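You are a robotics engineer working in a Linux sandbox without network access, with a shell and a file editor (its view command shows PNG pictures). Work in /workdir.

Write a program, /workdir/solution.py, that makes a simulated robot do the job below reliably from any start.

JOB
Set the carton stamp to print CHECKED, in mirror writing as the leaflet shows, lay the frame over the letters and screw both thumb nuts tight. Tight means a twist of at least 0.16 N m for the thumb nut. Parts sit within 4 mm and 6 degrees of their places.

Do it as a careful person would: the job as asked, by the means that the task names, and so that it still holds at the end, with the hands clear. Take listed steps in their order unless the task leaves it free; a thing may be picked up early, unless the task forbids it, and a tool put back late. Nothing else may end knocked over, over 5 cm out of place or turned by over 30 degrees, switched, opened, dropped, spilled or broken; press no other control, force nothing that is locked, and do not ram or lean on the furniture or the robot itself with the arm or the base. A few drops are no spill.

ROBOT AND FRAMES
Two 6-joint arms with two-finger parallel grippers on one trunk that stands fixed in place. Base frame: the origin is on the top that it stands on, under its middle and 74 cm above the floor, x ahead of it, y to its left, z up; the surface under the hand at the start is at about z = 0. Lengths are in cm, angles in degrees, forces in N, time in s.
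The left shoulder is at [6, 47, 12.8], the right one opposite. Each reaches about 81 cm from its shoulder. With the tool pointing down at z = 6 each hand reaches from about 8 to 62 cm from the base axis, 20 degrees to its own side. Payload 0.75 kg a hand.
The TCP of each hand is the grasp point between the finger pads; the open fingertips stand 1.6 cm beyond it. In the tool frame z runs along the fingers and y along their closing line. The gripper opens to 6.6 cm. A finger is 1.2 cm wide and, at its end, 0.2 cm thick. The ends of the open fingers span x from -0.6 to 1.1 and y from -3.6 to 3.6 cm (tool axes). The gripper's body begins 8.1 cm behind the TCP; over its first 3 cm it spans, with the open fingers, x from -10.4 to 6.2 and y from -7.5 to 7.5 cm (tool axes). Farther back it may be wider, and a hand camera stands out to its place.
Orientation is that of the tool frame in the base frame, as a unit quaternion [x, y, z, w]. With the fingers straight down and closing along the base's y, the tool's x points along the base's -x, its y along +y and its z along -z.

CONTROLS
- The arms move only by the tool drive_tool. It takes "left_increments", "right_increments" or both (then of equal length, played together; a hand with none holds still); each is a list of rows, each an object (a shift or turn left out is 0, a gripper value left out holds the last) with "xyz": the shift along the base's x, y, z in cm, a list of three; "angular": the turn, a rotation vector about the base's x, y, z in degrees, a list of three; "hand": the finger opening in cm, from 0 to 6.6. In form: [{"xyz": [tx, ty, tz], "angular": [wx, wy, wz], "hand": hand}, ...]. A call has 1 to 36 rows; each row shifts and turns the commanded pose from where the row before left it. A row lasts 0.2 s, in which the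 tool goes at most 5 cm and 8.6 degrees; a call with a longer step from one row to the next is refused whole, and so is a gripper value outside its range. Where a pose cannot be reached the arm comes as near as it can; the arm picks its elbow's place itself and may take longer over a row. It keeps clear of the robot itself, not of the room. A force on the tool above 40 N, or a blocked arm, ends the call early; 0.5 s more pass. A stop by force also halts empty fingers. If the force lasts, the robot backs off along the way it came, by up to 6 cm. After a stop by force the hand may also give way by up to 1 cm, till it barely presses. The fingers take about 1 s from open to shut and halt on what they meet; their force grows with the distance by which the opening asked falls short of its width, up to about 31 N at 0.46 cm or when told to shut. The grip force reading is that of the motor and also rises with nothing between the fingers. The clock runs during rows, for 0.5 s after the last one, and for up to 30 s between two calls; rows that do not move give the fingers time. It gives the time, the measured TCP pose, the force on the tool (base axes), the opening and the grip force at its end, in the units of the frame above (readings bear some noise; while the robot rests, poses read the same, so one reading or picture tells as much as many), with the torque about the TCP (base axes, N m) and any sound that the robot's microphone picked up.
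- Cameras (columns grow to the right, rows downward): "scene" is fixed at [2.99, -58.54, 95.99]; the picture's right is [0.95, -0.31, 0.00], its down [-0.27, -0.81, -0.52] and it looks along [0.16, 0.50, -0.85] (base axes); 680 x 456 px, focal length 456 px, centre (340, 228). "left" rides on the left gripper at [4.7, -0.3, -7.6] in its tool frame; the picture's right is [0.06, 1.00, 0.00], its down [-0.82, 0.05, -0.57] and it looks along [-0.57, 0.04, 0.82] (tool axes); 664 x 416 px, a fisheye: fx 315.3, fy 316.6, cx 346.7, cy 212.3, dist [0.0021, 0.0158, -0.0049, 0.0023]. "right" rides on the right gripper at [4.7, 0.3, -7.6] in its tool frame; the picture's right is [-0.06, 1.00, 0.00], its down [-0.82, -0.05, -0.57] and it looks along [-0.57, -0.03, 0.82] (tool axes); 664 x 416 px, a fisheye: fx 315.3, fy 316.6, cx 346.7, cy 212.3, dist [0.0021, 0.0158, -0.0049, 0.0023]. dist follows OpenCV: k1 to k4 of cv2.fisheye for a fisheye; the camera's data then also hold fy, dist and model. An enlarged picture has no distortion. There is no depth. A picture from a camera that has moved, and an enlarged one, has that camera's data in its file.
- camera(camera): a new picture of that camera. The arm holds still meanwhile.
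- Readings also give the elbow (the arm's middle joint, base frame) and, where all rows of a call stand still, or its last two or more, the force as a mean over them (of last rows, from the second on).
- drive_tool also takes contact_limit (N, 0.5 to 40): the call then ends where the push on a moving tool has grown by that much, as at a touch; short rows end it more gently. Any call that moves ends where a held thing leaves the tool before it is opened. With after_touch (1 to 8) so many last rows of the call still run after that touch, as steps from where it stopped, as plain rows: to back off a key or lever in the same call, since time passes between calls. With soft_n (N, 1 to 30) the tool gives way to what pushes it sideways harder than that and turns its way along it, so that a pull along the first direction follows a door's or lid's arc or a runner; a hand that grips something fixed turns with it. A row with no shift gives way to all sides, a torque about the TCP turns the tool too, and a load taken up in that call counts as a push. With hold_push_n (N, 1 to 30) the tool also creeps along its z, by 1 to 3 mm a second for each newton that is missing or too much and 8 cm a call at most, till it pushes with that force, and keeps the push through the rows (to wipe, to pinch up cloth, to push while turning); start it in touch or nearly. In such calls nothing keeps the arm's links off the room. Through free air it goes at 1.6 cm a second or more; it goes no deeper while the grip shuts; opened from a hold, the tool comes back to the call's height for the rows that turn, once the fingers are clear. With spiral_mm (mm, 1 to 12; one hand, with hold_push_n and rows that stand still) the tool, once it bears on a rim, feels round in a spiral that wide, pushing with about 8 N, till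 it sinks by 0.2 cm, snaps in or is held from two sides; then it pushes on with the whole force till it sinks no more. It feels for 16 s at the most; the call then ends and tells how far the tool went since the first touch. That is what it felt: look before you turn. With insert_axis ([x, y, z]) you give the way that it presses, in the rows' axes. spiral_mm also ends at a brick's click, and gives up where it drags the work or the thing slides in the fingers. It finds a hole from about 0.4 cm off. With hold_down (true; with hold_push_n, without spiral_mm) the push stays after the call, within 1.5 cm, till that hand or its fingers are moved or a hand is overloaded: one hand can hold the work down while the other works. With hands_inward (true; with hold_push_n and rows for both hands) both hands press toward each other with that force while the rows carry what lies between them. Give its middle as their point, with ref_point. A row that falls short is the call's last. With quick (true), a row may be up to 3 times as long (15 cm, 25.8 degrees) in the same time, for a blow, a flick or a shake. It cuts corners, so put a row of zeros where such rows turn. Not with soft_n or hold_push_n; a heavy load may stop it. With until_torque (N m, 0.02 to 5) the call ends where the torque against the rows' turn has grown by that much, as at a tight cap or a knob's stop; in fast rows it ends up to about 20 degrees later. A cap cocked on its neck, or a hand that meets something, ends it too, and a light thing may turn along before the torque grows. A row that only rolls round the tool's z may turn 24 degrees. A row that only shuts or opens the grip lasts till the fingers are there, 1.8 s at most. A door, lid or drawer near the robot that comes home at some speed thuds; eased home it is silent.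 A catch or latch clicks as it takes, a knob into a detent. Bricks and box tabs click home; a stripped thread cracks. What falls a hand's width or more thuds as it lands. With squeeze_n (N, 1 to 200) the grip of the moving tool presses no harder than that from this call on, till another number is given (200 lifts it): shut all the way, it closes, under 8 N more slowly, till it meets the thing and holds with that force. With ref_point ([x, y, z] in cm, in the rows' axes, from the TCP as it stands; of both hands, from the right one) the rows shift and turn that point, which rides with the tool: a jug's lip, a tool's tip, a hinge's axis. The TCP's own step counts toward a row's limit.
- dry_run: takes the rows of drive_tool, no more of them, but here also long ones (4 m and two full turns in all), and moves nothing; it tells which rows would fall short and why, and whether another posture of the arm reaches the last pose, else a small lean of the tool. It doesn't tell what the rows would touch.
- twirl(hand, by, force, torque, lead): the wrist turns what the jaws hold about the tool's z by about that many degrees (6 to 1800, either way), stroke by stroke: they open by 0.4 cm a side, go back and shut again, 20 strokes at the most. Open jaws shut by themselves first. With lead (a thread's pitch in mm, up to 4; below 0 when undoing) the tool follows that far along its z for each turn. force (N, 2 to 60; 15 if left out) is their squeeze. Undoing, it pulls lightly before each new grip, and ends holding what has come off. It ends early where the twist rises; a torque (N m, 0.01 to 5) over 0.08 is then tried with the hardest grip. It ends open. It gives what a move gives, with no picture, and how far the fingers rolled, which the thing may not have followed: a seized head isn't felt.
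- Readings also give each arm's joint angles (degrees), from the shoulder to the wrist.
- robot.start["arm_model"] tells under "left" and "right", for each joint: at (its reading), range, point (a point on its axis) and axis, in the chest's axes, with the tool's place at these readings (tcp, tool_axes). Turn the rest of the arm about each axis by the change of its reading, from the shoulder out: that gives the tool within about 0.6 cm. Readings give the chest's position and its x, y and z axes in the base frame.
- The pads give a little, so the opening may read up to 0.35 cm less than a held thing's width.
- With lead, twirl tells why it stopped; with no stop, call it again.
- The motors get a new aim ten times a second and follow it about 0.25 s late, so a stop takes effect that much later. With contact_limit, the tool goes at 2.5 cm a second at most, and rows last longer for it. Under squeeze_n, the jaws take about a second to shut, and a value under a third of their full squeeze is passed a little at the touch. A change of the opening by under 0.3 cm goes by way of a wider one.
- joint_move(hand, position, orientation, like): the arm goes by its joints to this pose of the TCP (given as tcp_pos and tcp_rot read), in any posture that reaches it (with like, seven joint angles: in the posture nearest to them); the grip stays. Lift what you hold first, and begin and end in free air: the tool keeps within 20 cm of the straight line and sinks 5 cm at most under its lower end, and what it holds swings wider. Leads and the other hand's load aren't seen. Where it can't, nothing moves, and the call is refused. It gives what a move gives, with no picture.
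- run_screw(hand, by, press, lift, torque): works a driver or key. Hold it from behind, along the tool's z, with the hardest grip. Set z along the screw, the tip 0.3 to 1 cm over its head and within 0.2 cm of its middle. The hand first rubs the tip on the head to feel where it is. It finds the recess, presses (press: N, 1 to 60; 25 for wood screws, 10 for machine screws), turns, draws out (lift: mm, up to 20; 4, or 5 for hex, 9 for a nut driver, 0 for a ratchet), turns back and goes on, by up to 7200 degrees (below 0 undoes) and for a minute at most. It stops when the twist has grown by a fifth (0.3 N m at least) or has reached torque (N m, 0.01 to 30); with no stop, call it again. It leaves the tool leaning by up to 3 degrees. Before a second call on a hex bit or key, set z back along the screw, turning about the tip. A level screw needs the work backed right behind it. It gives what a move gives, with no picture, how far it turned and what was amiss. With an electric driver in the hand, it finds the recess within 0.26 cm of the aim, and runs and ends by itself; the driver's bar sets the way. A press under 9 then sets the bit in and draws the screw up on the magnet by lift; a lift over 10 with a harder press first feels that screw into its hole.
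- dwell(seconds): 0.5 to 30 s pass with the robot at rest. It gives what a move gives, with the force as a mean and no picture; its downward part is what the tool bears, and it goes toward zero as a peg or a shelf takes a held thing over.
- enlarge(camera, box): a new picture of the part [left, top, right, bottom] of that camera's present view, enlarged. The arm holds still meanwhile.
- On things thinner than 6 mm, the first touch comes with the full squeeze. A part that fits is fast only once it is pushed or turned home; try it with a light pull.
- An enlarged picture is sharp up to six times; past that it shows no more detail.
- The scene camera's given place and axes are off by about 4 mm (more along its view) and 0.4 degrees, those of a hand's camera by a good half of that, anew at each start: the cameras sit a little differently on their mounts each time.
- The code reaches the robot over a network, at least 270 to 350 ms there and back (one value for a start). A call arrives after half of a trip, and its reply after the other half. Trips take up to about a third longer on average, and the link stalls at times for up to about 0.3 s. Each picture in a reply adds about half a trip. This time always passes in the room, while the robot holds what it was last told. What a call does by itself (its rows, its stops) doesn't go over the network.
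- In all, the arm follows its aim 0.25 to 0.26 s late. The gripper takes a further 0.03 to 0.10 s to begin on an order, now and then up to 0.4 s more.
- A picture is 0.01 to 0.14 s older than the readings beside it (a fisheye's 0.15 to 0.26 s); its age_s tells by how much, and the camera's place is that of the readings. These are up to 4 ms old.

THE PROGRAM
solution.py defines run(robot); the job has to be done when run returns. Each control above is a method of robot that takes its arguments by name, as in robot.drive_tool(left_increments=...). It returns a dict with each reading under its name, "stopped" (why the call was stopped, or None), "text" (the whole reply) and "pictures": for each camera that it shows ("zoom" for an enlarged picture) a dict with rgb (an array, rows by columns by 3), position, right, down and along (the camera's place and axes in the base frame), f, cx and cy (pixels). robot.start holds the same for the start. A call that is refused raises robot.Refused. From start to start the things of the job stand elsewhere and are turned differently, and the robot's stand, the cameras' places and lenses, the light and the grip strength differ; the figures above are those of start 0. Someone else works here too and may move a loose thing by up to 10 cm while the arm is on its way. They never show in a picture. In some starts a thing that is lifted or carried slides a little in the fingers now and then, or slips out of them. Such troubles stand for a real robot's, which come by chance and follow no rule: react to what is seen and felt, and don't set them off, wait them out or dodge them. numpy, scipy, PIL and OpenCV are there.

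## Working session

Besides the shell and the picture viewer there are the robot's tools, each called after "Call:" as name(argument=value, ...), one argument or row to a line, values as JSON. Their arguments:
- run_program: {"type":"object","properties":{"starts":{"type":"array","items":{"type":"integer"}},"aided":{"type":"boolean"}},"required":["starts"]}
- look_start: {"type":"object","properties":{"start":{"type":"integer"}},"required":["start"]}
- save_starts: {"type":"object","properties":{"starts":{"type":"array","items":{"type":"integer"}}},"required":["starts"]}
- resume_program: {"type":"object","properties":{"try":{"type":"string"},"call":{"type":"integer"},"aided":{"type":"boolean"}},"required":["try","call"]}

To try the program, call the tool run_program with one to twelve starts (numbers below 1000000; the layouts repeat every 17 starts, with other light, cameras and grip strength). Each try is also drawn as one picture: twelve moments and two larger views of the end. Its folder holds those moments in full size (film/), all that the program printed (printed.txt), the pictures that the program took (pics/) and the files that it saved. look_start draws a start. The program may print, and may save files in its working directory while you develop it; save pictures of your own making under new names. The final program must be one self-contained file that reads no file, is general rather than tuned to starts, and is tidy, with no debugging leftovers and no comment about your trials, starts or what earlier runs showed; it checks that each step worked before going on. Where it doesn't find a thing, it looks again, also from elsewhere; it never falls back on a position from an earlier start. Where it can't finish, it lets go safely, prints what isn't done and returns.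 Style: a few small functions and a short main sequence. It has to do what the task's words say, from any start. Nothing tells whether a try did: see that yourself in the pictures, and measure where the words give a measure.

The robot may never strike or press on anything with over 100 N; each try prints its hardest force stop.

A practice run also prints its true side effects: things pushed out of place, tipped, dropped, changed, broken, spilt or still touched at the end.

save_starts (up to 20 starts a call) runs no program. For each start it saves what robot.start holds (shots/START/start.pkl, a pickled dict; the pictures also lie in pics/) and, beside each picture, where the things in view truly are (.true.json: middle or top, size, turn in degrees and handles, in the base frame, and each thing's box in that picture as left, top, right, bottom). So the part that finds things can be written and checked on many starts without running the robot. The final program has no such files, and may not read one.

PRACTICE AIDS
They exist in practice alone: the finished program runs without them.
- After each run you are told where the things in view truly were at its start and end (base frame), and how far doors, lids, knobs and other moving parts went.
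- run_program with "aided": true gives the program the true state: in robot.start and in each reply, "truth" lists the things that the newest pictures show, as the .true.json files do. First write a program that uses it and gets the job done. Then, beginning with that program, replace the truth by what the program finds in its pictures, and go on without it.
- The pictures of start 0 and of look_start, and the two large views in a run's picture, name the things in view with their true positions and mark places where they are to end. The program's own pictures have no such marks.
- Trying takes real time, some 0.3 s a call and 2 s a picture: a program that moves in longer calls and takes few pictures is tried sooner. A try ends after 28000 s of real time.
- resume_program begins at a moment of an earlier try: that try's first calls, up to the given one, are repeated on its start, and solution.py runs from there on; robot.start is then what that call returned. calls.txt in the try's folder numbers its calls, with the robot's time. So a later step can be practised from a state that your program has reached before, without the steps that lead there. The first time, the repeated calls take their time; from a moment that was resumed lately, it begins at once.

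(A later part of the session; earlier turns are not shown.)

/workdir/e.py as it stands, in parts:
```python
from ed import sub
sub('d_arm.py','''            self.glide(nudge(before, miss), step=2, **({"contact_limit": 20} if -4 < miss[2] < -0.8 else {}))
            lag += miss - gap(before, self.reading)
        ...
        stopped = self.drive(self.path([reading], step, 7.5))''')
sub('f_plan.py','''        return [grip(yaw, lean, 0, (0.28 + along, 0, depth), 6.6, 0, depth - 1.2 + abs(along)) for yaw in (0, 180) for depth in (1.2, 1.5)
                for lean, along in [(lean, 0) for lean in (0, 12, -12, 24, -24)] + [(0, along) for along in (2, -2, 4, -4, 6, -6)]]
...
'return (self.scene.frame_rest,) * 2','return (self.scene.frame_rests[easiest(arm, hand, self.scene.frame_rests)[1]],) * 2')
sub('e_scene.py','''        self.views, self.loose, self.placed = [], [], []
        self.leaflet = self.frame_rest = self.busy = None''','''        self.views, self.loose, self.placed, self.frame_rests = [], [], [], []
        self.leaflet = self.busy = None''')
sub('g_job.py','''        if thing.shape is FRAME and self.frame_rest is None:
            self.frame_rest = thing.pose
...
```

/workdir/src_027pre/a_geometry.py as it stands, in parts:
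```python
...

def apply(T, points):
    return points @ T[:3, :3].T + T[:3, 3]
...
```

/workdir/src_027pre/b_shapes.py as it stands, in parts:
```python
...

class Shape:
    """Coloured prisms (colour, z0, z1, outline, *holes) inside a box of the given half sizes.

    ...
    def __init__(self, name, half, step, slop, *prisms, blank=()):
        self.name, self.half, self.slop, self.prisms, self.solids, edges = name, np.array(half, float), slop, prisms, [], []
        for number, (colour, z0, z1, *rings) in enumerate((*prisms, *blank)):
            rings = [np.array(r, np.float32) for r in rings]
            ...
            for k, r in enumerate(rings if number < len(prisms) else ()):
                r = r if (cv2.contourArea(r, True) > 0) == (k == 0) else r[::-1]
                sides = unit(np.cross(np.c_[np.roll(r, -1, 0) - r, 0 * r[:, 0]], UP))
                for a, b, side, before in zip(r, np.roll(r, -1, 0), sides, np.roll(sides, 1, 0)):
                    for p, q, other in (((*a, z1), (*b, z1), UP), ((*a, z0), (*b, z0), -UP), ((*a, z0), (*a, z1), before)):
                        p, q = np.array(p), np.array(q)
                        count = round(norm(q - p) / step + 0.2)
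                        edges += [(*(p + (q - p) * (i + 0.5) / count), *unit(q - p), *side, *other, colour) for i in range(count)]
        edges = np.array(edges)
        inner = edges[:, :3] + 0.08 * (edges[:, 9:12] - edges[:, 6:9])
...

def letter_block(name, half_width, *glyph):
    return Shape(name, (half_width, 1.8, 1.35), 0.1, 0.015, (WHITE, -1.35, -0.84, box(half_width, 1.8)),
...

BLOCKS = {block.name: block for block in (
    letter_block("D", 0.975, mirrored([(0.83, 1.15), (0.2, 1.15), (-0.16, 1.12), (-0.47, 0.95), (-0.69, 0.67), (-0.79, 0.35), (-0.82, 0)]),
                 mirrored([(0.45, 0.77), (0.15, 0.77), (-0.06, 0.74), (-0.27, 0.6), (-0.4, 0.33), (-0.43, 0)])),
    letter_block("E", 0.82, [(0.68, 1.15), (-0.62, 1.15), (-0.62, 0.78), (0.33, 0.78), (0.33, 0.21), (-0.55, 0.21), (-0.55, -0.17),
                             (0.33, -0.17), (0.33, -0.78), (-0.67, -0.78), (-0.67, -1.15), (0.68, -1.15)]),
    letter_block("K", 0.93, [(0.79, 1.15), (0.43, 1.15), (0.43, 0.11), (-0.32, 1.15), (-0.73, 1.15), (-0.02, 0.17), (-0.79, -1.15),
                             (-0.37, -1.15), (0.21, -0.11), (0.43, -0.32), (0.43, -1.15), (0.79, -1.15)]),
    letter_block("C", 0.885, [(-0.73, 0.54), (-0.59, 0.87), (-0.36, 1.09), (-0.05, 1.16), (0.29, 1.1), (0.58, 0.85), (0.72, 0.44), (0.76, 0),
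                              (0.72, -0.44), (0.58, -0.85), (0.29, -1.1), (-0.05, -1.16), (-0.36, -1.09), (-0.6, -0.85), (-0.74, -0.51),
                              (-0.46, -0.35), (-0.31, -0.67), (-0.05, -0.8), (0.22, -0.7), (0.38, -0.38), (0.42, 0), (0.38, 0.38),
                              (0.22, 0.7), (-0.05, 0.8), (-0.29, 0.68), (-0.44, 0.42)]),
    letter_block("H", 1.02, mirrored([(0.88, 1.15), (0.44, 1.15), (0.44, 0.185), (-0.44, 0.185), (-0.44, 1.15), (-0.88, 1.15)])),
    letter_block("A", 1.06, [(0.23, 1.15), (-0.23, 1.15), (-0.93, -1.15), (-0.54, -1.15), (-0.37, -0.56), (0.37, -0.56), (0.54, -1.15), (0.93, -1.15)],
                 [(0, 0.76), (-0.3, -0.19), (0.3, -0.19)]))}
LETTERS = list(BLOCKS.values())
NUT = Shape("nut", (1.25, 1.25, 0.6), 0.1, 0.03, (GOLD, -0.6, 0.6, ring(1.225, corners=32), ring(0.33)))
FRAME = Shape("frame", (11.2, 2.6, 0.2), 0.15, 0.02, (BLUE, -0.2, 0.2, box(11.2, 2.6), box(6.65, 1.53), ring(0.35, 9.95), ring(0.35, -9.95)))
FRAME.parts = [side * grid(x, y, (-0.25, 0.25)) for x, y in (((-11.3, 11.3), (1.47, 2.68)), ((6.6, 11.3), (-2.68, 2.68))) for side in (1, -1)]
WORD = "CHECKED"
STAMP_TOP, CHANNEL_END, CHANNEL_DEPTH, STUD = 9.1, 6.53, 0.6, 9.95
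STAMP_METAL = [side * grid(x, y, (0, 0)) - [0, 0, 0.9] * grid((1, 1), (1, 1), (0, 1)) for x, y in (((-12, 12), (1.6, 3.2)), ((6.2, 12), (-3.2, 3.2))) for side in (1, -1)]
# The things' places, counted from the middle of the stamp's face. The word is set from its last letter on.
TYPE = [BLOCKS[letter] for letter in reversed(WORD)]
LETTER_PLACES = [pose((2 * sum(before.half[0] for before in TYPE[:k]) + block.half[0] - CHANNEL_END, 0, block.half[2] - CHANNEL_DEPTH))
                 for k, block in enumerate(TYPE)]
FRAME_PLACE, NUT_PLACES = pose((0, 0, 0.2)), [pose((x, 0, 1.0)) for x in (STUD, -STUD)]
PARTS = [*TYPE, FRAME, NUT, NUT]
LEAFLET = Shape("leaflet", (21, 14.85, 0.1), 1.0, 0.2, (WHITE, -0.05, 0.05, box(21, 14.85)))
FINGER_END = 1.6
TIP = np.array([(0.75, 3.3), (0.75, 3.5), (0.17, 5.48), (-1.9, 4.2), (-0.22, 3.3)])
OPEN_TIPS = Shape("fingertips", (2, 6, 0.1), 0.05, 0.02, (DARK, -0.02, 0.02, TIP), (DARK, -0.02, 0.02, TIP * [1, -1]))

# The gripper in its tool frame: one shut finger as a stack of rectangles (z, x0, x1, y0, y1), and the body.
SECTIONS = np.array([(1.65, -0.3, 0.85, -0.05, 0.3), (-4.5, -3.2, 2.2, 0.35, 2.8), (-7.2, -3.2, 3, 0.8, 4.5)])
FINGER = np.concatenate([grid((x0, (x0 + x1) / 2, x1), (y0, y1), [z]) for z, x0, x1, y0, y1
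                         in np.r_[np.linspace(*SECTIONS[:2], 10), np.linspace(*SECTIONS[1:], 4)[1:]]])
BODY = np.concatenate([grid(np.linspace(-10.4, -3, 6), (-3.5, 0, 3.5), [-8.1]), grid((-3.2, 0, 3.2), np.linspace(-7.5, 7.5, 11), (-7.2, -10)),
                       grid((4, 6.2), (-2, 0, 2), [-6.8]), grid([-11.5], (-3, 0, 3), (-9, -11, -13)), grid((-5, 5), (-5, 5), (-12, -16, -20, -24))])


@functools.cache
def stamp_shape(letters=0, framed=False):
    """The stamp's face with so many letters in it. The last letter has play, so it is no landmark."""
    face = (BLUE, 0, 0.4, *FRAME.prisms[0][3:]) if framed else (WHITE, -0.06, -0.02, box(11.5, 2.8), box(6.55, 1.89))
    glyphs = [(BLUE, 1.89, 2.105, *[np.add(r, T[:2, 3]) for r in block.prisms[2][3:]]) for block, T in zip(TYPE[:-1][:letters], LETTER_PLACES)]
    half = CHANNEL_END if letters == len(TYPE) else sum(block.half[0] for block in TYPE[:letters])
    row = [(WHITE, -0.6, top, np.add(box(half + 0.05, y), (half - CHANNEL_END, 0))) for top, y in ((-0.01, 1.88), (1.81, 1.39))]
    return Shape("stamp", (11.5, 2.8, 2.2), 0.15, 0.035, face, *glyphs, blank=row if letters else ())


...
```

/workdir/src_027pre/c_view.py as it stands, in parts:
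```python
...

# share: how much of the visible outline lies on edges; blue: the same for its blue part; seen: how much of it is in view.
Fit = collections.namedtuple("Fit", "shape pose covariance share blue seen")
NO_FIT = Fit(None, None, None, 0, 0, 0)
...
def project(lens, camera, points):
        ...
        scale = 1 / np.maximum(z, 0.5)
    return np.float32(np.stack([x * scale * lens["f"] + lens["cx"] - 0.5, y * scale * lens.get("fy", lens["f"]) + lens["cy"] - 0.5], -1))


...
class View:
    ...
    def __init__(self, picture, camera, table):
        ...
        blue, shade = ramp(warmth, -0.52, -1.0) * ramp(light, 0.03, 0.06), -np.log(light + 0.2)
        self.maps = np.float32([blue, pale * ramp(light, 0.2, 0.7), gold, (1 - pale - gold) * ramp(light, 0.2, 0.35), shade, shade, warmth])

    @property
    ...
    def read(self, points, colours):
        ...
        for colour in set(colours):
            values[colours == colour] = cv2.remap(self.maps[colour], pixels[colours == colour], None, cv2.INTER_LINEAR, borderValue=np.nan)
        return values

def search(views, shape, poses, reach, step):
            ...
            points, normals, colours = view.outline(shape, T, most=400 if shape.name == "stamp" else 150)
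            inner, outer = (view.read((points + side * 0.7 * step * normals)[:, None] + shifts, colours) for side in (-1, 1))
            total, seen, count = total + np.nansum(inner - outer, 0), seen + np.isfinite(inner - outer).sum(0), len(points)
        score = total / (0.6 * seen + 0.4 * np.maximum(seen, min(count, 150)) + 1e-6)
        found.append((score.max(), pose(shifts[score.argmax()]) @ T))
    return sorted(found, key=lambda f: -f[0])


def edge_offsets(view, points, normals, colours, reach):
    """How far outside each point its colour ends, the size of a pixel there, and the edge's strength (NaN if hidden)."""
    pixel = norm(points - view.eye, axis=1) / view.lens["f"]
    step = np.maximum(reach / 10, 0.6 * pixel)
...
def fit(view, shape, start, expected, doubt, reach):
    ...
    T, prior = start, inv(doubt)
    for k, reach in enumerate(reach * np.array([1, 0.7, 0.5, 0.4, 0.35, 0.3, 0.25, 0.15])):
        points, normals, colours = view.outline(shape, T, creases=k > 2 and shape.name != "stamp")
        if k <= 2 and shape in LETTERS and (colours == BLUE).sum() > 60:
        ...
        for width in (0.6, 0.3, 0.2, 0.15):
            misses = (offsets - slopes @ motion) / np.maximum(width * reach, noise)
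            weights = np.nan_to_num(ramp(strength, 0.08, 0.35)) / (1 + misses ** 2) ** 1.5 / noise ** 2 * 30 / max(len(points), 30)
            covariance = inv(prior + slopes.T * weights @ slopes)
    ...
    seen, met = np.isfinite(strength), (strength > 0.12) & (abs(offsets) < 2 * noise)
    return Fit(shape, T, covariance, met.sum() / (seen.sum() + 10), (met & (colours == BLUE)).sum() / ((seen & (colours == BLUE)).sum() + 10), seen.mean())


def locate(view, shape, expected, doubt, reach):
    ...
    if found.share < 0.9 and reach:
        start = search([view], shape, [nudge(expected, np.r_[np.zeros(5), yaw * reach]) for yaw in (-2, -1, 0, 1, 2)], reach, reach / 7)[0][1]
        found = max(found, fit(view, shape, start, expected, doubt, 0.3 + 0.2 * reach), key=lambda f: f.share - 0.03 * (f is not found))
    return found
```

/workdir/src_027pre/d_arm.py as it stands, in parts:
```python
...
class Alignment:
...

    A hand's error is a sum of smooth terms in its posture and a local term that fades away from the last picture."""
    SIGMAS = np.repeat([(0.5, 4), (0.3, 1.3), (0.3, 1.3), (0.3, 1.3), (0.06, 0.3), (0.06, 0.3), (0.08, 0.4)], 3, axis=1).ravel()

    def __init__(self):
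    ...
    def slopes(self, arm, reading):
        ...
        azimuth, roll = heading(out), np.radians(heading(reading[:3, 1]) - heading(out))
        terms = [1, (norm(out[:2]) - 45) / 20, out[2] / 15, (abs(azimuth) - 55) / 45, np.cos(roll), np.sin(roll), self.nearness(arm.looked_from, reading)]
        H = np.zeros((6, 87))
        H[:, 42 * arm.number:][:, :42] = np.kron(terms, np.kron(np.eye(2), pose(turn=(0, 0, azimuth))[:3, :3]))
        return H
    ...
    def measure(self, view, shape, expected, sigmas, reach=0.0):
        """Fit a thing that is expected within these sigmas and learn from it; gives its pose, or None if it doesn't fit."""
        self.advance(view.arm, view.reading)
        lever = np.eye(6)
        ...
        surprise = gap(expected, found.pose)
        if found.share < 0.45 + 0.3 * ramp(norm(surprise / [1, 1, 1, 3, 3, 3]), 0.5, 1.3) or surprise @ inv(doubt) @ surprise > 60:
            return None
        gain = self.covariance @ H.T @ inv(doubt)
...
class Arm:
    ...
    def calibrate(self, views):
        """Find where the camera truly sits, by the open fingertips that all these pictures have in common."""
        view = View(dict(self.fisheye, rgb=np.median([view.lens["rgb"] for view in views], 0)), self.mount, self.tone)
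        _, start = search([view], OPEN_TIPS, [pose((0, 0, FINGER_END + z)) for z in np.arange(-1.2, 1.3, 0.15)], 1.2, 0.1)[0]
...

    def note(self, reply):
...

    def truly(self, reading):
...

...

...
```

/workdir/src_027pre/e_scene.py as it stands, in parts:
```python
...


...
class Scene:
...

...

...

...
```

```bash
cd /workdir; python3 - <<'E'
from ed import sub
sub('b_shapes.py',
'''        self.name, self.half, self.slop, self.prisms, self.solids, edges = name, np.array(half, float), slop, prisms, [], []
''',
'''        self.name, self.half, self.slop, self.prisms = name, np.array(half, float), slop, prisms
        self.solids, edges = [], []
''',
'''                r = r if (cv2.contourArea(r, True) > 0) == (k == 0) else r[::-1]
                sides = unit(np.cross(np.c_[np.roll(r, -1, 0) - r, 0 * r[:, 0]], UP))
                for a, b, side, before in zip(r, np.roll(r, -1, 0), sides, np.roll(sides, 1, 0)):
                    for p, q, other in (((*a, z1), (*b, z1), UP), ((*a, z0), (*b, z0), -UP), ((*a, z0), (*a, z1), before)):
                        p, q = np.array(p), np.array(q)
                        count = round(norm(q - p) / step + 0.2)
                        edges += [(*(p + (q - p) * (i + 0.5) / count), *unit(q - p), *side, *other, colour) for i in range(count)]
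''',
'''                corners = r if (cv2.contourArea(r, True) > 0) == (k == 0) else r[::-1]
                edges += [(*edge, colour) for edge in prism_edges(corners, z0, z1, step)]
''',
'''class Shape:
''',
'''def prism_edges(corners, z0, z1, step):
    """Samples along a prism's edges: the point, the edge's direction and the normals of its two faces."""
    sides = unit(np.cross(np.c_[np.roll(corners, -1, 0) - corners, 0 * corners[:, 0]], UP))
    for a, b, side, before in zip(corners, np.roll(corners, -1, 0), sides, np.roll(sides, 1, 0)):
        for p, q, other in (((*a, z1), (*b, z1), UP), ((*a, z0), (*b, z0), -UP), ((*a, z0), (*a, z1), before)):
            p, q = np.array(p), np.array(q)
            count = round(norm(q - p) / step + 0.2)
            yield from ((*(p + (q - p) * (i + 0.5) / count), *unit(q - p), *side, *other) for i in range(count))


class Shape:
''')
s=open('src/b_shapes.py').read()
i=s.index('BLOCKS = {block.name'); j=s.index('@functools.cache\ndef stamp_shape')
s=s[:i]+'''BLOCKS = {block.name: block for block in (
    letter_block("D", 0.975,
                 mirrored([(0.83, 1.15), (0.2, 1.15), (-0.16, 1.12), (-0.47, 0.95), (-0.69, 0.67), (-0.79, 0.35),
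                           (-0.82, 0)]),
                 mirrored([(0.45, 0.77), (0.15, 0.77), (-0.06, 0.74), (-0.27, 0.6), (-0.4, 0.33), (-0.43, 0)])),
    letter_block("E", 0.82,
                 [(0.68, 1.15), (-0.62, 1.15), (-0.62, 0.78), (0.33, 0.78), (0.33, 0.21), (-0.55, 0.21),
                  (-0.55, -0.17), (0.33, -0.17), (0.33, -0.78), (-0.67, -0.78), (-0.67, -1.15), (0.68, -1.15)]),
    letter_block("K", 0.93,
                 [(0.79, 1.15), (0.43, 1.15), (0.43, 0.11), (-0.32, 1.15), (-0.73, 1.15), (-0.02, 0.17),
                  (-0.79, -1.15), (-0.37, -1.15), (0.21, -0.11), (0.43, -0.32), (0.43, -1.15), (0.79, -1.15)]),
    letter_block("C", 0.885,
                 [(-0.73, 0.54), (-0.59, 0.87), (-0.36, 1.09), (-0.05, 1.16), (0.29, 1.1), (0.58, 0.85), (0.72, 0.44),
                  (0.76, 0), (0.72, -0.44), (0.58, -0.85), (0.29, -1.1), (-0.05, -1.16), (-0.36, -1.09), (-0.6, -0.85),
                  (-0.74, -0.51), (-0.46, -0.35), (-0.31, -0.67), (-0.05, -0.8), (0.22, -0.7), (0.38, -0.38),
                  (0.42, 0), (0.38, 0.38), (0.22, 0.7), (-0.05, 0.8), (-0.29, 0.68), (-0.44, 0.42)]),
    letter_block("H", 1.02,
                 mirrored([(0.88, 1.15), (0.44, 1.15), (0.44, 0.185), (-0.44, 0.185), (-0.44, 1.15), (-0.88, 1.15)])),
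    letter_block("A", 1.06,
                 [(0.23, 1.15), (-0.23, 1.15), (-0.93, -1.15), (-0.54, -1.15), (-0.37, -0.56), (0.37, -0.56),
                  (0.54, -1.15), (0.93, -1.15)],
                 [(0, 0.76), (-0.3, -0.19), (0.3, -0.19)]))}
LETTERS = list(BLOCKS.values())
WORD = "CHECKED"
STAMP_TOP, CHANNEL_END, CHANNEL_DEPTH, STUD = 9.1, 6.53, 0.6, 9.95
STAMP_METAL = border(((-12, 12), (1.6, 3.2)), ((6.2, 12), (-3.2, 3.2)), (0, -0.9))
NUT = Shape("nut", (1.25, 1.25, 0.6), 0.1, 0.03, (GOLD, -0.6, 0.6, ring(1.225, corners=32), ring(0.33)))
FRAME = Shape("frame", (11.2, 2.6, 0.2), 0.15, 0.02,
              (BLUE, -0.2, 0.2, box(11.2, 2.6), box(6.65, 1.53), ring(0.35, STUD), ring(0.35, -STUD)))
FRAME.parts = border(((-11.3, 11.3), (1.47, 2.68)), ((6.6, 11.3), (-2.68, 2.68)), (-0.25, 0.25))
LEAFLET = Shape("leaflet", (21, 14.85, 0.1), 1.0, 0.2, (WHITE, -0.05, 0.05, box(21, 14.85)))

# The things' places, counted from the middle of the stamp's face. The word is set from its last letter on.
TYPE = [BLOCKS[letter] for letter in reversed(WORD)]
LETTER_PLACES = [pose((2 * sum(before.half[0] for before in TYPE[:k]) + block.half[0] - CHANNEL_END,
                       0, block.half[2] - CHANNEL_DEPTH)) for k, block in enumerate(TYPE)]
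FRAME_PLACE, NUT_PLACES = pose((0, 0, 0.2)), [pose((x, 0, 1.0)) for x in (STUD, -STUD)]
PARTS = [*TYPE, FRAME, NUT, NUT]

# The gripper in its tool frame: the open tips, one shut finger as a stack of rectangles (z, x0, x1, y0, y1), the body.
FINGER_END = 1.6
TIP = np.array([(0.75, 3.3), (0.75, 3.5), (0.17, 5.48), (-1.9, 4.2), (-0.22, 3.3)])
OPEN_TIPS = Shape("fingertips", (2, 6, 0.1), 0.05, 0.02, (DARK, -0.02, 0.02, TIP), (DARK, -0.02, 0.02, TIP * [1, -1]))
SECTIONS = np.array([(1.65, -0.3, 0.85, -0.05, 0.3), (-4.5, -3.2, 2.2, 0.35, 2.8), (-7.2, -3.2, 3, 0.8, 4.5)])
FINGER = np.concatenate([grid((x0, (x0 + x1) / 2, x1), (y0, y1), [z]) for z, x0, x1, y0, y1
                         in np.r_[np.linspace(*SECTIONS[:2], 10), np.linspace(*SECTIONS[1:], 4)[1:]]])
BODY = np.concatenate([grid(np.linspace(-10.4, -3, 6), (-3.5, 0, 3.5), [-8.1]),
                       grid((-3.2, 0, 3.2), np.linspace(-7.5, 7.5, 11), (-7.2, -10)),
                       grid((4, 6.2), (-2, 0, 2), [-6.8]), grid([-11.5], (-3, 0, 3), (-9, -11, -13)),
                       grid((-5, 5), (-5, 5), (-12, -16, -20, -24))])


'''+s[j:]
open('src/b_shapes.py','w').write(s)
sub('b_shapes.py',
'''def letter_block(name''',
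'''def border(side, end, z):
    """The corners of four bars about an opening, from the ranges (x, y) of one side bar and of one end bar."""
    return [grid(x, y, z) * [way, way, 1] for x, y in (side, end) for way in (1, -1)]


def letter_block(name''',
'''    face = (BLUE, 0, 0.4, *FRAME.prisms[0][3:]) if framed else (WHITE, -0.06, -0.02, box(11.5, 2.8), box(6.55, 1.89))
    glyphs = [(BLUE, 1.89, 2.105, *[np.add(r, T[:2, 3]) for r in block.prisms[2][3:]]) for block, T in zip(TYPE[:-1][:letters], LETTER_PLACES)]
''',
'''    face = (BLUE, 0, 0.4, *FRAME.prisms[0][3:]) if framed else (WHITE, -0.06, -0.02, box(11.5, 2.8), box(6.55, 1.89))
    glyphs = [(BLUE, 1.89, 2.105, *[np.add(r, T[:2, 3]) for r in block.prisms[2][3:]])
              for block, T in zip(TYPE[:-1][:letters], LETTER_PLACES)]
''',
'''    row = [(WHITE, -0.6, top, np.add(box(half + 0.05, y), (half - CHANNEL_END, 0))) for top, y in ((-0.01, 1.88), (1.81, 1.39))]
    return Shape("stamp", (11.5, 2.8, 2.2), 0.15, 0.035, face, *glyphs, blank=row if letters else ())
''',
'''    bodies = [(WHITE, -0.6, top, np.add(box(half + 0.05, y), (half - CHANNEL_END, 0)))
              for top, y in ((-0.01, 1.88), (1.81, 1.39))]
    return Shape("stamp", (11.5, 2.8, 2.2), 0.15, 0.035, face, *glyphs, blank=bodies if letters else ())
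''')

sub('c_view.py',
'''# share: how much of the visible outline lies on edges; blue: the same for its blue part; seen: how much of it is in view.
''','''# share: how much of the visible outline lies on edges; blue: the same for its blue part; seen: how much is in view.
''',
'''    return np.float32(np.stack([x * scale * lens["f"] + lens["cx"] - 0.5, y * scale * lens.get("fy", lens["f"]) + lens["cy"] - 0.5], -1))
''','''    columns, rows = x * scale * lens["f"] + lens["cx"], y * scale * lens.get("fy", lens["f"]) + lens["cy"]
    return np.float32(np.stack([columns - 0.5, rows - 0.5], -1))
''',
'''        self.maps = np.float32([blue, pale * ramp(light, 0.2, 0.7), gold, (1 - pale - gold) * ramp(light, 0.2, 0.35), shade, shade, warmth])
''','''        white, wood = pale * ramp(light, 0.2, 0.7), (1 - pale - gold) * ramp(light, 0.2, 0.35)
        self.maps = np.float32([blue, white, gold, wood, shade, shade, warmth])
''',
'''            values[colours == colour] = cv2.remap(self.maps[colour], pixels[colours == colour], None, cv2.INTER_LINEAR, borderValue=np.nan)
''','''            rows = colours == colour
            values[rows] = cv2.remap(self.maps[colour], pixels[rows], None, cv2.INTER_LINEAR, borderValue=np.nan)
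''',
'''            inner, outer = (view.read((points + side * 0.7 * step * normals)[:, None] + shifts, colours) for side in (-1, 1))
            total, seen, count = total + np.nansum(inner - outer, 0), seen + np.isfinite(inner - outer).sum(0), len(points)
''','''            inner, outer = (view.read((points + side * 0.7 * step * normals)[:, None] + shifts, colours)
                            for side in (-1, 1))
            contrast = inner - outer
            total, seen, count = total + np.nansum(contrast, 0), seen + np.isfinite(contrast).sum(0), len(points)
''',
'''    """How far outside each point its colour ends, the size of a pixel there, and the edge's strength (NaN if hidden)."""
''','''    """How far outside each point its colour ends, a pixel's size there, and the edge's strength (NaN if hidden)."""
''',
'''    for k, reach in enumerate(reach * np.array([1, 0.7, 0.5, 0.4, 0.35, 0.3, 0.25, 0.15])):
''','''    for k, band in enumerate(reach * np.array([1, 0.7, 0.5, 0.4, 0.35, 0.3, 0.25, 0.15])):
''',
'''edge_offsets(view, points, normals, colours, reach)
        noise''','''edge_offsets(view, points, normals, colours, band)
        trust, noise''',
'''        trust, noise = shape.slop + 0.8 * pixel
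''','''        trust, noise = np.nan_to_num(ramp(strength, 0.08, 0.35)), shape.slop + 0.8 * pixel
''',
'''np.maximum(width * reach, noise)
            weights = np.nan_to_num(ramp(strength, 0.08, 0.35)) / (1''','''np.maximum(width * band, noise)
            weights = trust / (1''',
'''    return Fit(shape, T, covariance, met.sum() / (seen.sum() + 10), (met & (colours == BLUE)).sum() / ((seen & (colours == BLUE)).sum() + 10), seen.mean())
''','''    share, blue = ((met & part).sum() / ((seen & part).sum() + 10) for part in (True, colours == BLUE))
    return Fit(shape, T, covariance, share, blue, seen.mean())
''',
'''        start = search([view], shape, [nudge(expected, np.r_[np.zeros(5), yaw * reach]) for yaw in (-2, -1, 0, 1, 2)], reach, reach / 7)[0][1]
        found = max(found, fit(view, shape, start, expected, doubt, 0.3 + 0.2 * reach), key=lambda f: f.share - 0.03 * (f is not found))
    return found
''','''        _, start = search([view], shape, yawed(expected, reach * np.arange(-2, 3)), reach, reach / 7)[0]
        other = fit(view, shape, start, expected, doubt, 0.3 + 0.2 * reach)
        if other.share - 0.03 > found.share:
            return other
    return found
''')
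sub('a_geometry.py',
'''def apply(T, points):''','''def yawed(T, angles):
    """T turned on the spot about the vertical by each of the angles."""
    return [nudge(T, np.r_[np.zeros(5), angle]) for angle in angles]


def apply(T, points):''')

sub('d_arm.py',
'''    A hand's error is a sum of smooth terms in its posture and a local term that fades away from the last picture."""
    SIGMAS = np.repeat([(0.5, 4), (0.3, 1.3), (0.3, 1.3), (0.3, 1.3), (0.06, 0.3), (0.06, 0.3), (0.08, 0.4)], 3, axis=1).ravel()
''','''    A hand's error is a sum of six smooth terms in its posture and a local term that fades away from the last picture.
    The state holds these seven small motions for each hand, and then the stamp's x, y and heading."""
    SIGMAS = np.repeat([(0.5, 4), *[(0.3, 1.3)] * 3, *[(0.06, 0.3)] * 2, (0.08, 0.4)], 3, axis=1).ravel()
''',
'''        terms = [1, (norm(out[:2]) - 45) / 20, out[2] / 15, (abs(azimuth) - 55) / 45, np.cos(roll), np.sin(roll), self.nearness(arm.looked_from, reading)]
''','''        terms = [1, (norm(out[:2]) - 45) / 20, out[2] / 15, (abs(azimuth) - 55) / 45, np.cos(roll), np.sin(roll),
                 self.nearness(arm.looked_from, reading)]
''',
'''        """Fit a thing that is expected within these sigmas and learn from it; gives its pose, or None if it doesn't fit."""
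''','''        """Fit a thing that is expected within these sigmas and learn from it; gives its pose, or None if no fit."""
''',
'''        if found.share < 0.45 + 0.3 * ramp(norm(surprise / [1, 1, 1, 3, 3, 3]), 0.5, 1.3) or surprise @ inv(doubt) @ surprise > 60:
''','''        least = 0.45 + 0.3 * ramp(norm(surprise / [1, 1, 1, 3, 3, 3]), 0.5, 1.3)
        if found.share < least or surprise @ inv(doubt) @ surprise > 60:
''',
'''        view = View(dict(self.fisheye, rgb=np.median([view.lens["rgb"] for view in views], 0)), self.mount, self.tone)
        _, start = search([view], OPEN_TIPS, [pose((0, 0, FINGER_END + z)) for z in np.arange(-1.2, 1.3, 0.15)], 1.2, 0.1)[0]
        self.mount = pose((0, 0, FINGER_END)) @ inv(fit(view, OPEN_TIPS, start, start, spread(*[0.3] * 6), 0.3).pose) @ self.mount
''','''        view = View(dict(self.fisheye, rgb=np.median([view.lens["rgb"] for view in views], 0)), self.mount, self.tone)
        poses = [pose((0, 0, FINGER_END + z)) for z in np.arange(-1.2, 1.3, 0.15)]
        _, start = search([view], OPEN_TIPS, poses, 1.2, 0.1)[0]
        tips = fit(view, OPEN_TIPS, start, start, spread(*[0.3] * 6), 0.3).pose
        self.mount = pose((0, 0, FINGER_END)) @ inv(tips) @ self.mount
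''',
'''        self.push, self.twist = reply[self.side + "_contact_force"][2], -self.reading[:3, 2] @ reply[self.side + "_moment"]
''','''        self.push = reply[self.side + "_contact_force"][2]
        self.twist = -self.reading[:3, 2] @ reply[self.side + "_moment"]
''',
'''        """Stretch from shoulder to wrist, the wrist's bend, and its roll as the tool's heading against the arm's."""
''','''        """The stretch from shoulder to wrist, the wrist's bend and roll, and the arm's heading."""
''',
'''        corner = np.arccos(np.clip((stretch ** 2 + self.FORE ** 2 - self.UPPER ** 2) / (2 * stretch * self.FORE), -1, 1))
        slope = np.arcsin(wrist[2] / stretch) - corner
''','''        cosine = (stretch ** 2 + self.FORE ** 2 - self.UPPER ** 2) / (2 * stretch * self.FORE)
        slope = np.arcsin(wrist[2] / stretch) - np.arccos(np.clip(cosine, -1, 1))
''',
'''        return stretch, np.degrees(np.arccos(forearm @ reading[:3, 2])), np.degrees(np.arctan2(-hinge[0], hinge[1])), heading(wrist)
''','''        bend, roll = np.degrees(np.arccos(forearm @ reading[:3, 2])), np.degrees(np.arctan2(-hinge[0], hinge[1]))
        return stretch, bend, roll, heading(wrist)
''',
'''        if not (16 < stretch < 60 and 20 < bend < 124 and abs(roll) < 172) or any(norm((T - other) * [9, 9, 9, 1]) < 2 for other in self.barred):
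            return np.inf
        return ramp(stretch, 55, 59) ** 2 + ramp(abs(roll), 145, 168) ** 2 + 10 * (stretch > 59 or bend > 122 or abs(roll) > 168)
''','''        within = 16 < stretch < 60 and 20 < bend < 124 and abs(roll) < 172
        if not within or any(norm((T - other) * [9, 9, 9, 1]) < 2 for other in self.barred):
            return np.inf
        marginal = stretch > 59 or bend > 122 or abs(roll) > 168
        return ramp(stretch, 55, 59) ** 2 + ramp(abs(roll), 145, 168) ** 2 + 10 * marginal
''',
'''            stopped = self.drive(self.path([nudge(before, miss)], 2, 7.5), **({"contact_limit": 20} if -4 < miss[2] < -0.8 else {}))
''','''            guard = {"contact_limit": 20} if -4 < miss[2] < -0.8 else {}
            stopped = self.drive(self.path([nudge(before, miss)], 2, 7.5), **guard)
''',
'''            picture = self.robot.enlarge(camera=self.side, box=np.int32([*corner, *corner + size]).tolist())["pictures"]["zoom"]
''','''            window = np.int32([*corner, *corner + size]).tolist()
            picture = self.robot.enlarge(camera=self.side, box=window)["pictures"]["zoom"]
''')

sub('e_scene.py',
'''    _, _, stats, middles = cv2.connectedComponentsWithStats(cv2.morphologyEx(np.uint8(shares > level), cv2.MORPH_CLOSE, np.ones((3, 3))))
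''','''    mask = cv2.morphologyEx(np.uint8(shares > level), cv2.MORPH_CLOSE, np.ones((3, 3)))
    _, _, stats, middles = cv2.connectedComponentsWithStats(mask)
''',
'''        _, match, _, (column, row) = cv2.minMaxLoc(cv2.matchTemplate(np.nan_to_num(blue), template(block, yaw), cv2.TM_CCOEFF_NORMED))
''','''        matches = cv2.matchTemplate(np.nan_to_num(blue), template(block, yaw), cv2.TM_CCOEFF_NORMED)
        _, match, _, (column, row) = cv2.minMaxLoc(matches)
''',
'''        ranked = search([view], shape, [T for T in poses if shape is not FRAME or abs(T[:3, 2] @ unit(at - view.eye)) > 0.3], reach, reach / 7)
''','''        facing = [T for T in poses if shape is not FRAME or abs(T[:3, 2] @ unit(at - view.eye)) > 0.3]
        ranked = search([view], shape, facing, reach, reach / 7)
''',
'''    reach, round_ = 2.0 if shape is FRAME else 1.4, shape is NUT and abs(T[2, 2]) > 0.9
    start = search([view], shape, [nudge(T, np.r_[np.zeros(5), yaw]) for yaw in ((0,) if round_ else range(-12, 13, 3))], reach, reach / 10)[0][1]
    return fit(view, shape, start, start, spread(1, 1, 0.7, 4, 4, 1 if round_ else 8), 0.4)
''','''    reach, circular = 2.0 if shape is FRAME else 1.4, shape is NUT and abs(T[2, 2]) > 0.9
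    _, start = search([view], shape, yawed(T, [0] if circular else range(-12, 13, 3)), reach, reach / 10)[0]
    return fit(view, shape, start, start, spread(1, 1, 0.7, 4, 4, 1 if circular else 8), 0.4)
''',
'''    shades = np.array([view.read(apply(T, middles + [(*point, 0) for point in ring(radius, corners=48)]), np.full(len(middles), CREASE))
                       for radius in (0.39, 0.43, 0.47, 0.51)])
''','''    circles = [[(*point, 0) for point in ring(radius, corners=48)] for radius in (0.39, 0.43, 0.47, 0.51)]
    shades = np.array([view.read(apply(T, middles + circle), np.full(len(middles), CREASE)) for circle in circles])
''',
'''            looks = []
            for x, y, yaw in stations:
                self.use(arm).travel(pose((x, y * SIDES[arm.side], 31), (0, 0, -yaw * SIDES[arm.side])) @ POINT_DOWN, settle=0)
''','''            side, looks = SIDES[arm.side], []
            for x, y, yaw in stations:
                self.use(arm).travel(pose((x, y * side, 31), (0, 0, -yaw * side)) @ POINT_DOWN, settle=0)
''',
'''        tries = [(*search([view], stamp_shape(), [pose(at, (0, 0, yaw)) for yaw in range(-180, 0, 5)], 2, 0.4)[0], view)
''','''        """The stamp gives itself away by its wooden channel."""
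        tries = [(*search([view], stamp_shape(), yawed(pose(at), range(-180, 0, 5)), 2, 0.4)[0], view)
''',
'''        return self.alignment.measure(view, self.landmark, self.stamp, (0.02, 0.02, 0.02, 0.1, 0.1, 0.1), reach) is not None
''','''        sigmas = 0.02, 0.02, 0.02, 0.1, 0.1, 0.1
        return self.alignment.measure(view, self.landmark, self.stamp, sigmas, reach) is not None
''',
'''        poses = [resting(LEAFLET, np.array([x, y, 0]), (63, 0, 0), yaw) for x, y, yaw in grid((48, 64), (-24, -8, 8), range(-118, -60, 7))]
''','''        poses = [resting(LEAFLET, np.array([x, y, 0]), (63, 0, 0), yaw)
                 for x, y, yaw in grid((48, 64), (-24, -8, 8), range(-118, -60, 7))]
''',
'''search(views, LEAFLET, [nudge(T, np.r_[np.zeros(5), yaw]) for yaw in range(-6, 7, 2)], 2, 0.5)[0]
''','''search(views, LEAFLET, yawed(T, range(-6, 7, 2)), 2, 0.5)[0]
''',
'''        boxes = [(self.leaflet @ pose((0, 0, -2)), (21.3, 15, 2.3), 0), (pose(), (0, 0, 1.5), 4.6), (pose((0, 0, 4), (0, -25, 0)), (0, 0, 60), 2.6)]
        return boxes + [(pose(arm.shoulder * [1, 1, 0]), (0, 0, 12), 8) for arm in self.arms]
''','''        leaflet = self.leaflet @ pose((0, 0, -2)), (21.3, 15, 2.3), 0
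        pole = [(pose(), (0, 0, 1.5), 4.6), (pose((0, 0, 4), (0, -25, 0)), (0, 0, 60), 2.6)]
        return [leaflet, *pole] + [(pose(arm.shoulder * [1, 1, 0]), (0, 0, 12), 8) for arm in self.arms]
''',
'''        foot = raised(self.stamp, -STAMP_TOP)
        boxes = [(foot, half, 0) for half in ((12.1, 3.6, 8.3), (11.5, 2.8, STAMP_TOP), (12.5, 4.3, 0.4), (14.8, 1.2, 0.8))]
        return self.surroundings() + boxes + [(self.stamp @ pose(T[:3, 3] / [1, 1, 2]), (0, 0, 0.7), 0.3) for T in NUT_PLACES]
''','''        halves = (12.1, 3.6, 8.3), (11.5, 2.8, STAMP_TOP), (12.5, 4.3, 0.4), (14.8, 1.2, 0.8)
        stand = [(raised(self.stamp, -STAMP_TOP), half, 0) for half in halves]
        studs = [(self.stamp @ pose((x, 0, 0.5)), (0, 0, 0.7), 0.3) for x in (STUD, -STUD)]
        return self.surroundings() + stand + studs
''',
'''        boxes = [(thing.pose, thing.shape.half + (0, 1.4 * (thing.shape is FRAME), 0), 0) for thing in self.loose if thing is not but]
''','''        boxes = [(thing.pose, thing.shape.half + (0, 1.4 * (thing.shape is FRAME), 0), 0)
                 for thing in self.loose if thing is not but]
''',
'''        """Patches of things on that floor that nothing known accounts for: for each place, the nearest three as (view, point)."""
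''','''        """Patches on that floor that nothing known accounts for: of each, the nearest three sights (view, point)."""
''',
'''        hulls = [thing.hull(0.4) for thing in self.loose] + [apply(self.stamp, part) for part in STAMP_METAL if clue.colour == WHITE]
''','''        hulls = [thing.hull(0.4) for thing in self.loose]
        hulls += [apply(self.stamp, part) for part in STAMP_METAL if clue.colour == WHITE]
''',
'''                on_table = -10 < at[0] < 66 and abs(at[1]) < 58 and clearance(np.linspace(at, view.eye, 60), screens) > 0
''','''                in_sight = clearance(np.linspace(at, view.eye, 60), screens) > 0
                on_table = in_sight and -10 < at[0] < 66 and abs(at[1]) < 58
''',
'''                        found = recognise(view, at, shape, floor + clue.lift, self.plausible) if shape else read_letter(view, at)
''','''                        found = (recognise(view, at, shape, floor + clue.lift, self.plausible) if shape
                                 else read_letter(view, at))
''',
'''        """The best fit for a thing in a picture from close by; it may have toppled, or be another letter than was thought."""
''','''        """The best fit for a thing seen from close by; it may have toppled, or be another letter than was thought."""
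''',
'''            fits += [recognise(view, thing.at, shape, floor, lambda found: found.seen > 0.7) for shape in {thing.shape, *self.missing(LETTERS * block)}]
''','''            fits += [recognise(view, thing.at, shape, floor, lambda found: found.seen > 0.7)
                     for shape in {thing.shape, *self.missing(LETTERS * block)}]
''',
'''            self.loose = [other for other in self.loose if other is not thing and (other.sure or norm(other.at - thing.at) > 4)]
''','''            self.loose = [other for other in self.loose
                          if other is not thing and (other.sure or norm(other.at - thing.at) > 4)]
''',
'''        tilt = tipping(T[:3, 2], UP)
        levelled = self.alignment.measure(view, found.shape, nudge(T, np.r_[0, 0, 0, tilt]), (3, 3, 3, 0.3, 0.3, 30)) if norm(tilt) < 4 else None
''','''        tilt, levelled = tipping(T[:3, 2], UP), None
        if norm(tilt) < 4:
            levelled = self.alignment.measure(view, found.shape, nudge(T, np.r_[0, 0, 0, tilt]), (3, 3, 3, 0.3, 0.3, 30))
''',
'''        for turn in (-45, 45):
            tool = pose(arm.shoulder * [1, 1, 0] + unit(out) * np.clip(norm(out) - 3, 22, 48) + 25 * UP, (0, 0, heading(out) + turn)) @ POINT_DOWN
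''','''        lookout = arm.shoulder * [1, 1, 0] + unit(out) * np.clip(norm(out) - 3, 22, 48) + 25 * UP
        for turn in (-45, 45):
            tool = pose(lookout, (0, 0, heading(out) + turn)) @ POINT_DOWN
''')
sub('e_scene.py',
'''            levelled = self.alignment.measure(view, found.shape, nudge(T, np.r_[0, 0, 0, tilt]), (3, 3, 3, 0.3, 0.3, 30))
''','''            level = nudge(T, np.r_[0, 0, 0, tilt])
            levelled = self.alignment.measure(view, found.shape, level, (3, 3, 3, 0.3, 0.3, 30))
''')

sub('f_plan.py',
'''# hand: the tool's pose in the thing's frame; regrips: how often the thing must be set down before it can go to its place.
''','''# hand: the tool's pose in the thing's frame; regrips: how often the thing must be set down on the way to its place.
''')
s=open('src/f_plan.py').read()
i=s.index('def grips(shape):'); j=s.index('def equivalents')
s=s[:i]+'''def make_grip(yaw, lean, side, pinch, opening, regrips, cost=0.0):
    """A grip from above, turned by yaw and leaning about the closing line and sideways; pinch is in the tool frame."""
    turned = pose(turn=(0, 0, yaw)) @ POINT_DOWN @ pose(turn=(0, lean, 0)) @ pose(turn=(side, 0, 0))
    cost = cost + abs(side) / 10 + (not regrips) * abs(lean) / 10
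    return Grip(turned @ pose(np.negative(pinch)), opening, cost, regrips)


def frame_grips():
    for yaw, lean, depth in grid((0, 180), (0, 12, -12, 24, -24), (1.2, 1.5)):
        yield make_grip(yaw, lean, 0, (0.28, 0, depth), 6.6, 0, depth - 1.2)
    for yaw, x in grid((0, 180), (2, -2, 4, -4)):
        yield make_grip(yaw, 0, 0, (0.28 + x, 0, 1.5), 6.6, 1, abs(x))
    for yaw, lean, y in grid((90, 270), (0, 25, -25, 40, -40), (8.9, -8.9)):
        yield make_grip(yaw, lean, 0, (0.28, y, 1.5 + abs(lean) / 95), 6.0, 1, 3)


def nut_grips():
    depths = {0: 1.3, 15: 1.3, 25: 1.3, 36: 1.4, 48: 1.45, 132: 1.45, 144: 1.4, 180: 1.35}
    for yaw, (size, depth) in itertools.product(range(0, 360, 20), depths.items()):
        pinch, regrips = (0.1 if depth < 1.4 else 0.28, 0, depth), (size > 15) + (size > 90) + (size > 150)
        yield from (make_grip(yaw, lean, 0, pinch, 3.8, regrips) for lean in {size, -size})


def block_grips():
    pinch, leans = (0.28, 0, 1.25), (0, 10, 20, 30, 40, 50, 60, 75, 90, 105, 130, 140, 180)
    yield from (make_grip(yaw, lean, 0, pinch, 5.2, 0, 1) for yaw in (0, 180) for lean in (0, 10, -10))
    for yaw, lean, way, side in itertools.product((0, 90, 180, 270), leans, (1, -1), (0, 15, -15)):
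        if (way > 0 or lean % 180) and (lean < 100 or yaw % 180):
            regrips = (yaw % 180 + abs(side) > 0 or lean > 10) + (lean > 55) + (lean > 145)
            yield make_grip(yaw, way * lean, side, pinch, 3.3 if yaw % 180 else 4.2, regrips)


'''+s[j:]
open('src/f_plan.py','w').write(s)
sub('f_plan.py',
'''        for arm, grip in itertools.product(scene.arms, grips(thing.shape)):
''','''        grips = {FRAME: frame_grips, NUT: nut_grips}.get(thing.shape, block_grips)()
        for arm, grip in itertools.product(scene.arms, grips):
''',
'''        goals, self.options = equivalents(thing.shape, scene.stamp @ place), []
''','''        goals, options = equivalents(thing.shape, scene.stamp @ place), []
''',
'''            self.options.append(Pick(grip.cost + ahead, arm, grip, ahead < REGRIP_COST, None))
        self.takers = {option.arm for option in self.options if option.direct}
        self.options = sorted((option._replace(cost=option.cost + (option.arm not in self.takers)) for option in self.options), key=lambda o: o.cost)
''','''            options.append(Pick(grip.cost + ahead, arm, grip, ahead < REGRIP_COST, None))
        self.takers = {option.arm for option in options if option.direct}
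        options = [option._replace(cost=option.cost + (option.arm not in self.takers)) for option in options]
        self.options = sorted(options, key=lambda option: option.cost)
''',
'''        for points, least, ample, lowest in ((np.concatenate(fingers(opening)), 0.25, 1.0, 0.03), (BODY, 0.8, 3.0, 0.9)):
            if cost < np.inf:
                room = clearance(apply(tool, np.concatenate([points - back * UP for back in (0.3, 2, 4, LOOK_BACK)])), self.obstacles)
''','''        jaws = np.concatenate(fingers(opening))
        for points, least, ample, lowest in ((jaws, 0.25, 1.0, 0.03), (BODY, 0.8, 3.0, 0.9)):
            if cost < np.inf:
                swept = np.concatenate([points - back * UP for back in (0.3, 2, 4, LOOK_BACK)])
                room = clearance(apply(tool, swept), self.obstacles)
''',
'''        """Bare places on the table, the best first: roomy, near the stamp, and within reach of this arm and the one that goes on."""
''','''        """Bare places on the table, the best first: roomy, near the stamp, in reach of this arm and the next."""
''',
'''            if min(distance.values()) > 24 and distance[arm] < 62 and (room := clearance(at[None], self.obstacles)) > 3.5:
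''','''            room = clearance(at[None], self.obstacles) if min(distance.values()) > 24 and distance[arm] < 62 else 0
            if room > 3.5:
''')

sub('g_job.py',
'''# Where to aim (x, y on the stamp) in one try after another. The letters, which serve as landmarks, have some play along x.
''','''# Where to aim (x, y on the stamp), one after another. The letters, which serve as landmarks, have some play along x.
''',
'''            things = [t for t in self.loose if t.at[2] > STAMP_TOP] or [t for t in self.loose if t.shape is shape] + self.doubtful(shape)
''','''            fallen = [thing for thing in self.loose if thing.at[2] > STAMP_TOP]
            things = fallen or [thing for thing in self.loose if thing.shape is shape] + self.doubtful(shape)
''',
'''            poses = [view.tool @ pose((0, 0, 1.25 + slide), (0, turn, 0)) @ pose((0, 0, -1.25)) @ arm.grip for slide, turn in grid((0, 0.5), range(-40, 41, 4))]
''','''            poses = [view.tool @ pose((0, 0, 1.25 + slide), (0, turn, 0)) @ pose((0, 0, -1.25)) @ arm.grip
                     for slide, turn in grid((0, 0.5), range(-40, 41, 4))]
''',
'''            if cost < np.inf and not planner.pick(thing.pose, cost - 1.5 - 4 * attempt) and plan.arm.reaches(thing.pose @ plan.grip.hand):
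''','''            still_best = cost < np.inf and not planner.pick(thing.pose, cost - 1.5 - 4 * attempt)
            if still_best and plan.arm.reaches(thing.pose @ plan.grip.hand):
''',
'''        """Fetch a thing and lower it past the rim, at that height over its place, till it is off by less than seated (x, y, z)."""
''','''        """Fetch a thing and lower it into its place, till it is off by less than seated (x, y, z).

        It has to pass a rim at that height over its place, and does so this far aside along the stamp."""
''',
'''            for shift, step in (((clear, 0, rim + 1.3), 0.45), ((aside + x, y, rim + 0.4), 0.25), ((aside + x, y, -0.3), 0.25)):
''','''            shifts = (clear, 0, rim + 1.3), (aside + x, y, rim + 0.4), (aside + x, y, -0.3)
            for shift, step in zip(shifts, (0.45, 0.25, 0.25)):
''',
'''        found = max((fit(own, shape, self.stamp @ T, self.stamp @ place, doubt, 0.5) for T in (place, thing.pose)), key=lambda f: f.share)
''','''        fits = [fit(own, shape, self.stamp @ T, self.stamp @ place, doubt, 0.5) for T in (place, thing.pose)]
        found = max(fits, key=lambda found: found.share)
''',
'''        for action in (lambda: self.busy.held and self.set_down(self.busy, pose()), lambda: self.busy.open(self.busy.opening + 1.6), lambda: self.use(None)):
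''','''        arm = self.busy
        for action in (lambda: arm.held and self.set_down(arm, pose()), lambda: arm.open(arm.opening + 1.6),
                       lambda: self.use(None)):
''')
s=open('src/g_job.py').read()
i=s.index('    def screw_nut('); j=s.index('    def tighten(')
s=s[:i]+'''    def screw_nut(self, shape, place):
        """Set the nut on its stud, run it down stroke by stroke, measuring its height before each, and tighten it."""
        nut = self.nut_on(place) or self.let_go(self.bring(shape, place, 1.1, (0.6, 0.6, 0.83))[0], 3.8, 2)
        stretch = {arm: arm.posture(self.stamp @ place @ NUT_HANDS[0])[0] for arm in self.arms}
        arm = self.use(min(self.arms, key=lambda arm: max(stretch[arm], 54) - 0.5 * (arm is self.busy)))
        heights, seated = [], False
        while len(heights) < 20 and sum(height < 0.2 for height in heights) < 7:
            heights.append(self.reach_nut(arm, nut, place, roll=60 if seated else 145))
            if not seated:
                seated = self.run_down(arm, pressing=heights[-1] > 0.35)
            elif heights[-1] > 0.25 or not self.tighten(arm):
                seated = False
            else:
                arm.open(3.8)
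                return arm.glide(raised(arm.reading, 4))
        self.placed.remove(nut)
        self.loose.append(Thing(NUT, self.stamp @ nut.pose @ OVERTURNED))
        raise Trouble("the nut does not get tight and may be upside down")

    def reach_nut(self, arm, nut, place, roll):
        """Put the open fingers about the nut, with the wrist wound back to that roll; gives its height over its place."""
        hand = min(NUT_HANDS, key=lambda hand: abs(arm.posture(arm.as_read(self.stamp @ place @ hand))[2] - roll))
        arm.open(3.8)
        arm.travel(self.stamp @ pose(nut.at + UP * 0.7) @ hand, settle=0.3, level=True)
        self.check(arm, nut, place, (0.6, 0.6, 0.9, 8, 8, 180))
        arm.sink(self.stamp @ pose(nut.at) @ hand, 0.2)
        return nut.at[2] - place[2, 3]

    def run_down(self, arm, pressing):
        """One stroke with a light grip, pressing while the thread has yet to take; tells whether the nut has stopped."""
        arm.close(12)
        if pressing:
            arm.press(1.5, 5)
        push = {"hold_push_n": 1.5} if pressing else {}
        return bool(arm.roll(288, 8, THREAD_PITCH, until_torque=0.08, **push))

'''+s[j:]
open('src/g_job.py','w').write(s)
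sub('g_job.py',
'''TORQUE, THREAD_PITCH = 0.24, 0.1
''','''TORQUE, THREAD_PITCH = 0.24, 0.1
NUT_HANDS = [pose(turn=(0, 0, yaw)) @ POINT_DOWN @ pose((0, 0, -1.45)) for yaw in range(0, 360, 5)]
''')
E
python3 build.py final; awk 'length>120 {print FILENAME":"FNR": "$0}' src/*.py | cut -c5-; python3 unused.py
```

```text
1459 lines
g_job.py:263:         """Put the open fingers about the nut, with the wrist wound back to that roll; gives its height over its place."""
g_job.py:272:         """One stroke with a light grip, pressing while the thread has yet to take; tells whether the nut has stopped."""
[(25, 'pick'), (21, 'patches'), (20, 'fit'), (19, 'rest'), (19, 'outline'), (19, 'move'), (19, 'check'), (19, 'bring'), (18, 'screw_nut'), (18, 'measure'), (18, '__init__'), (17, 'approach')]
```

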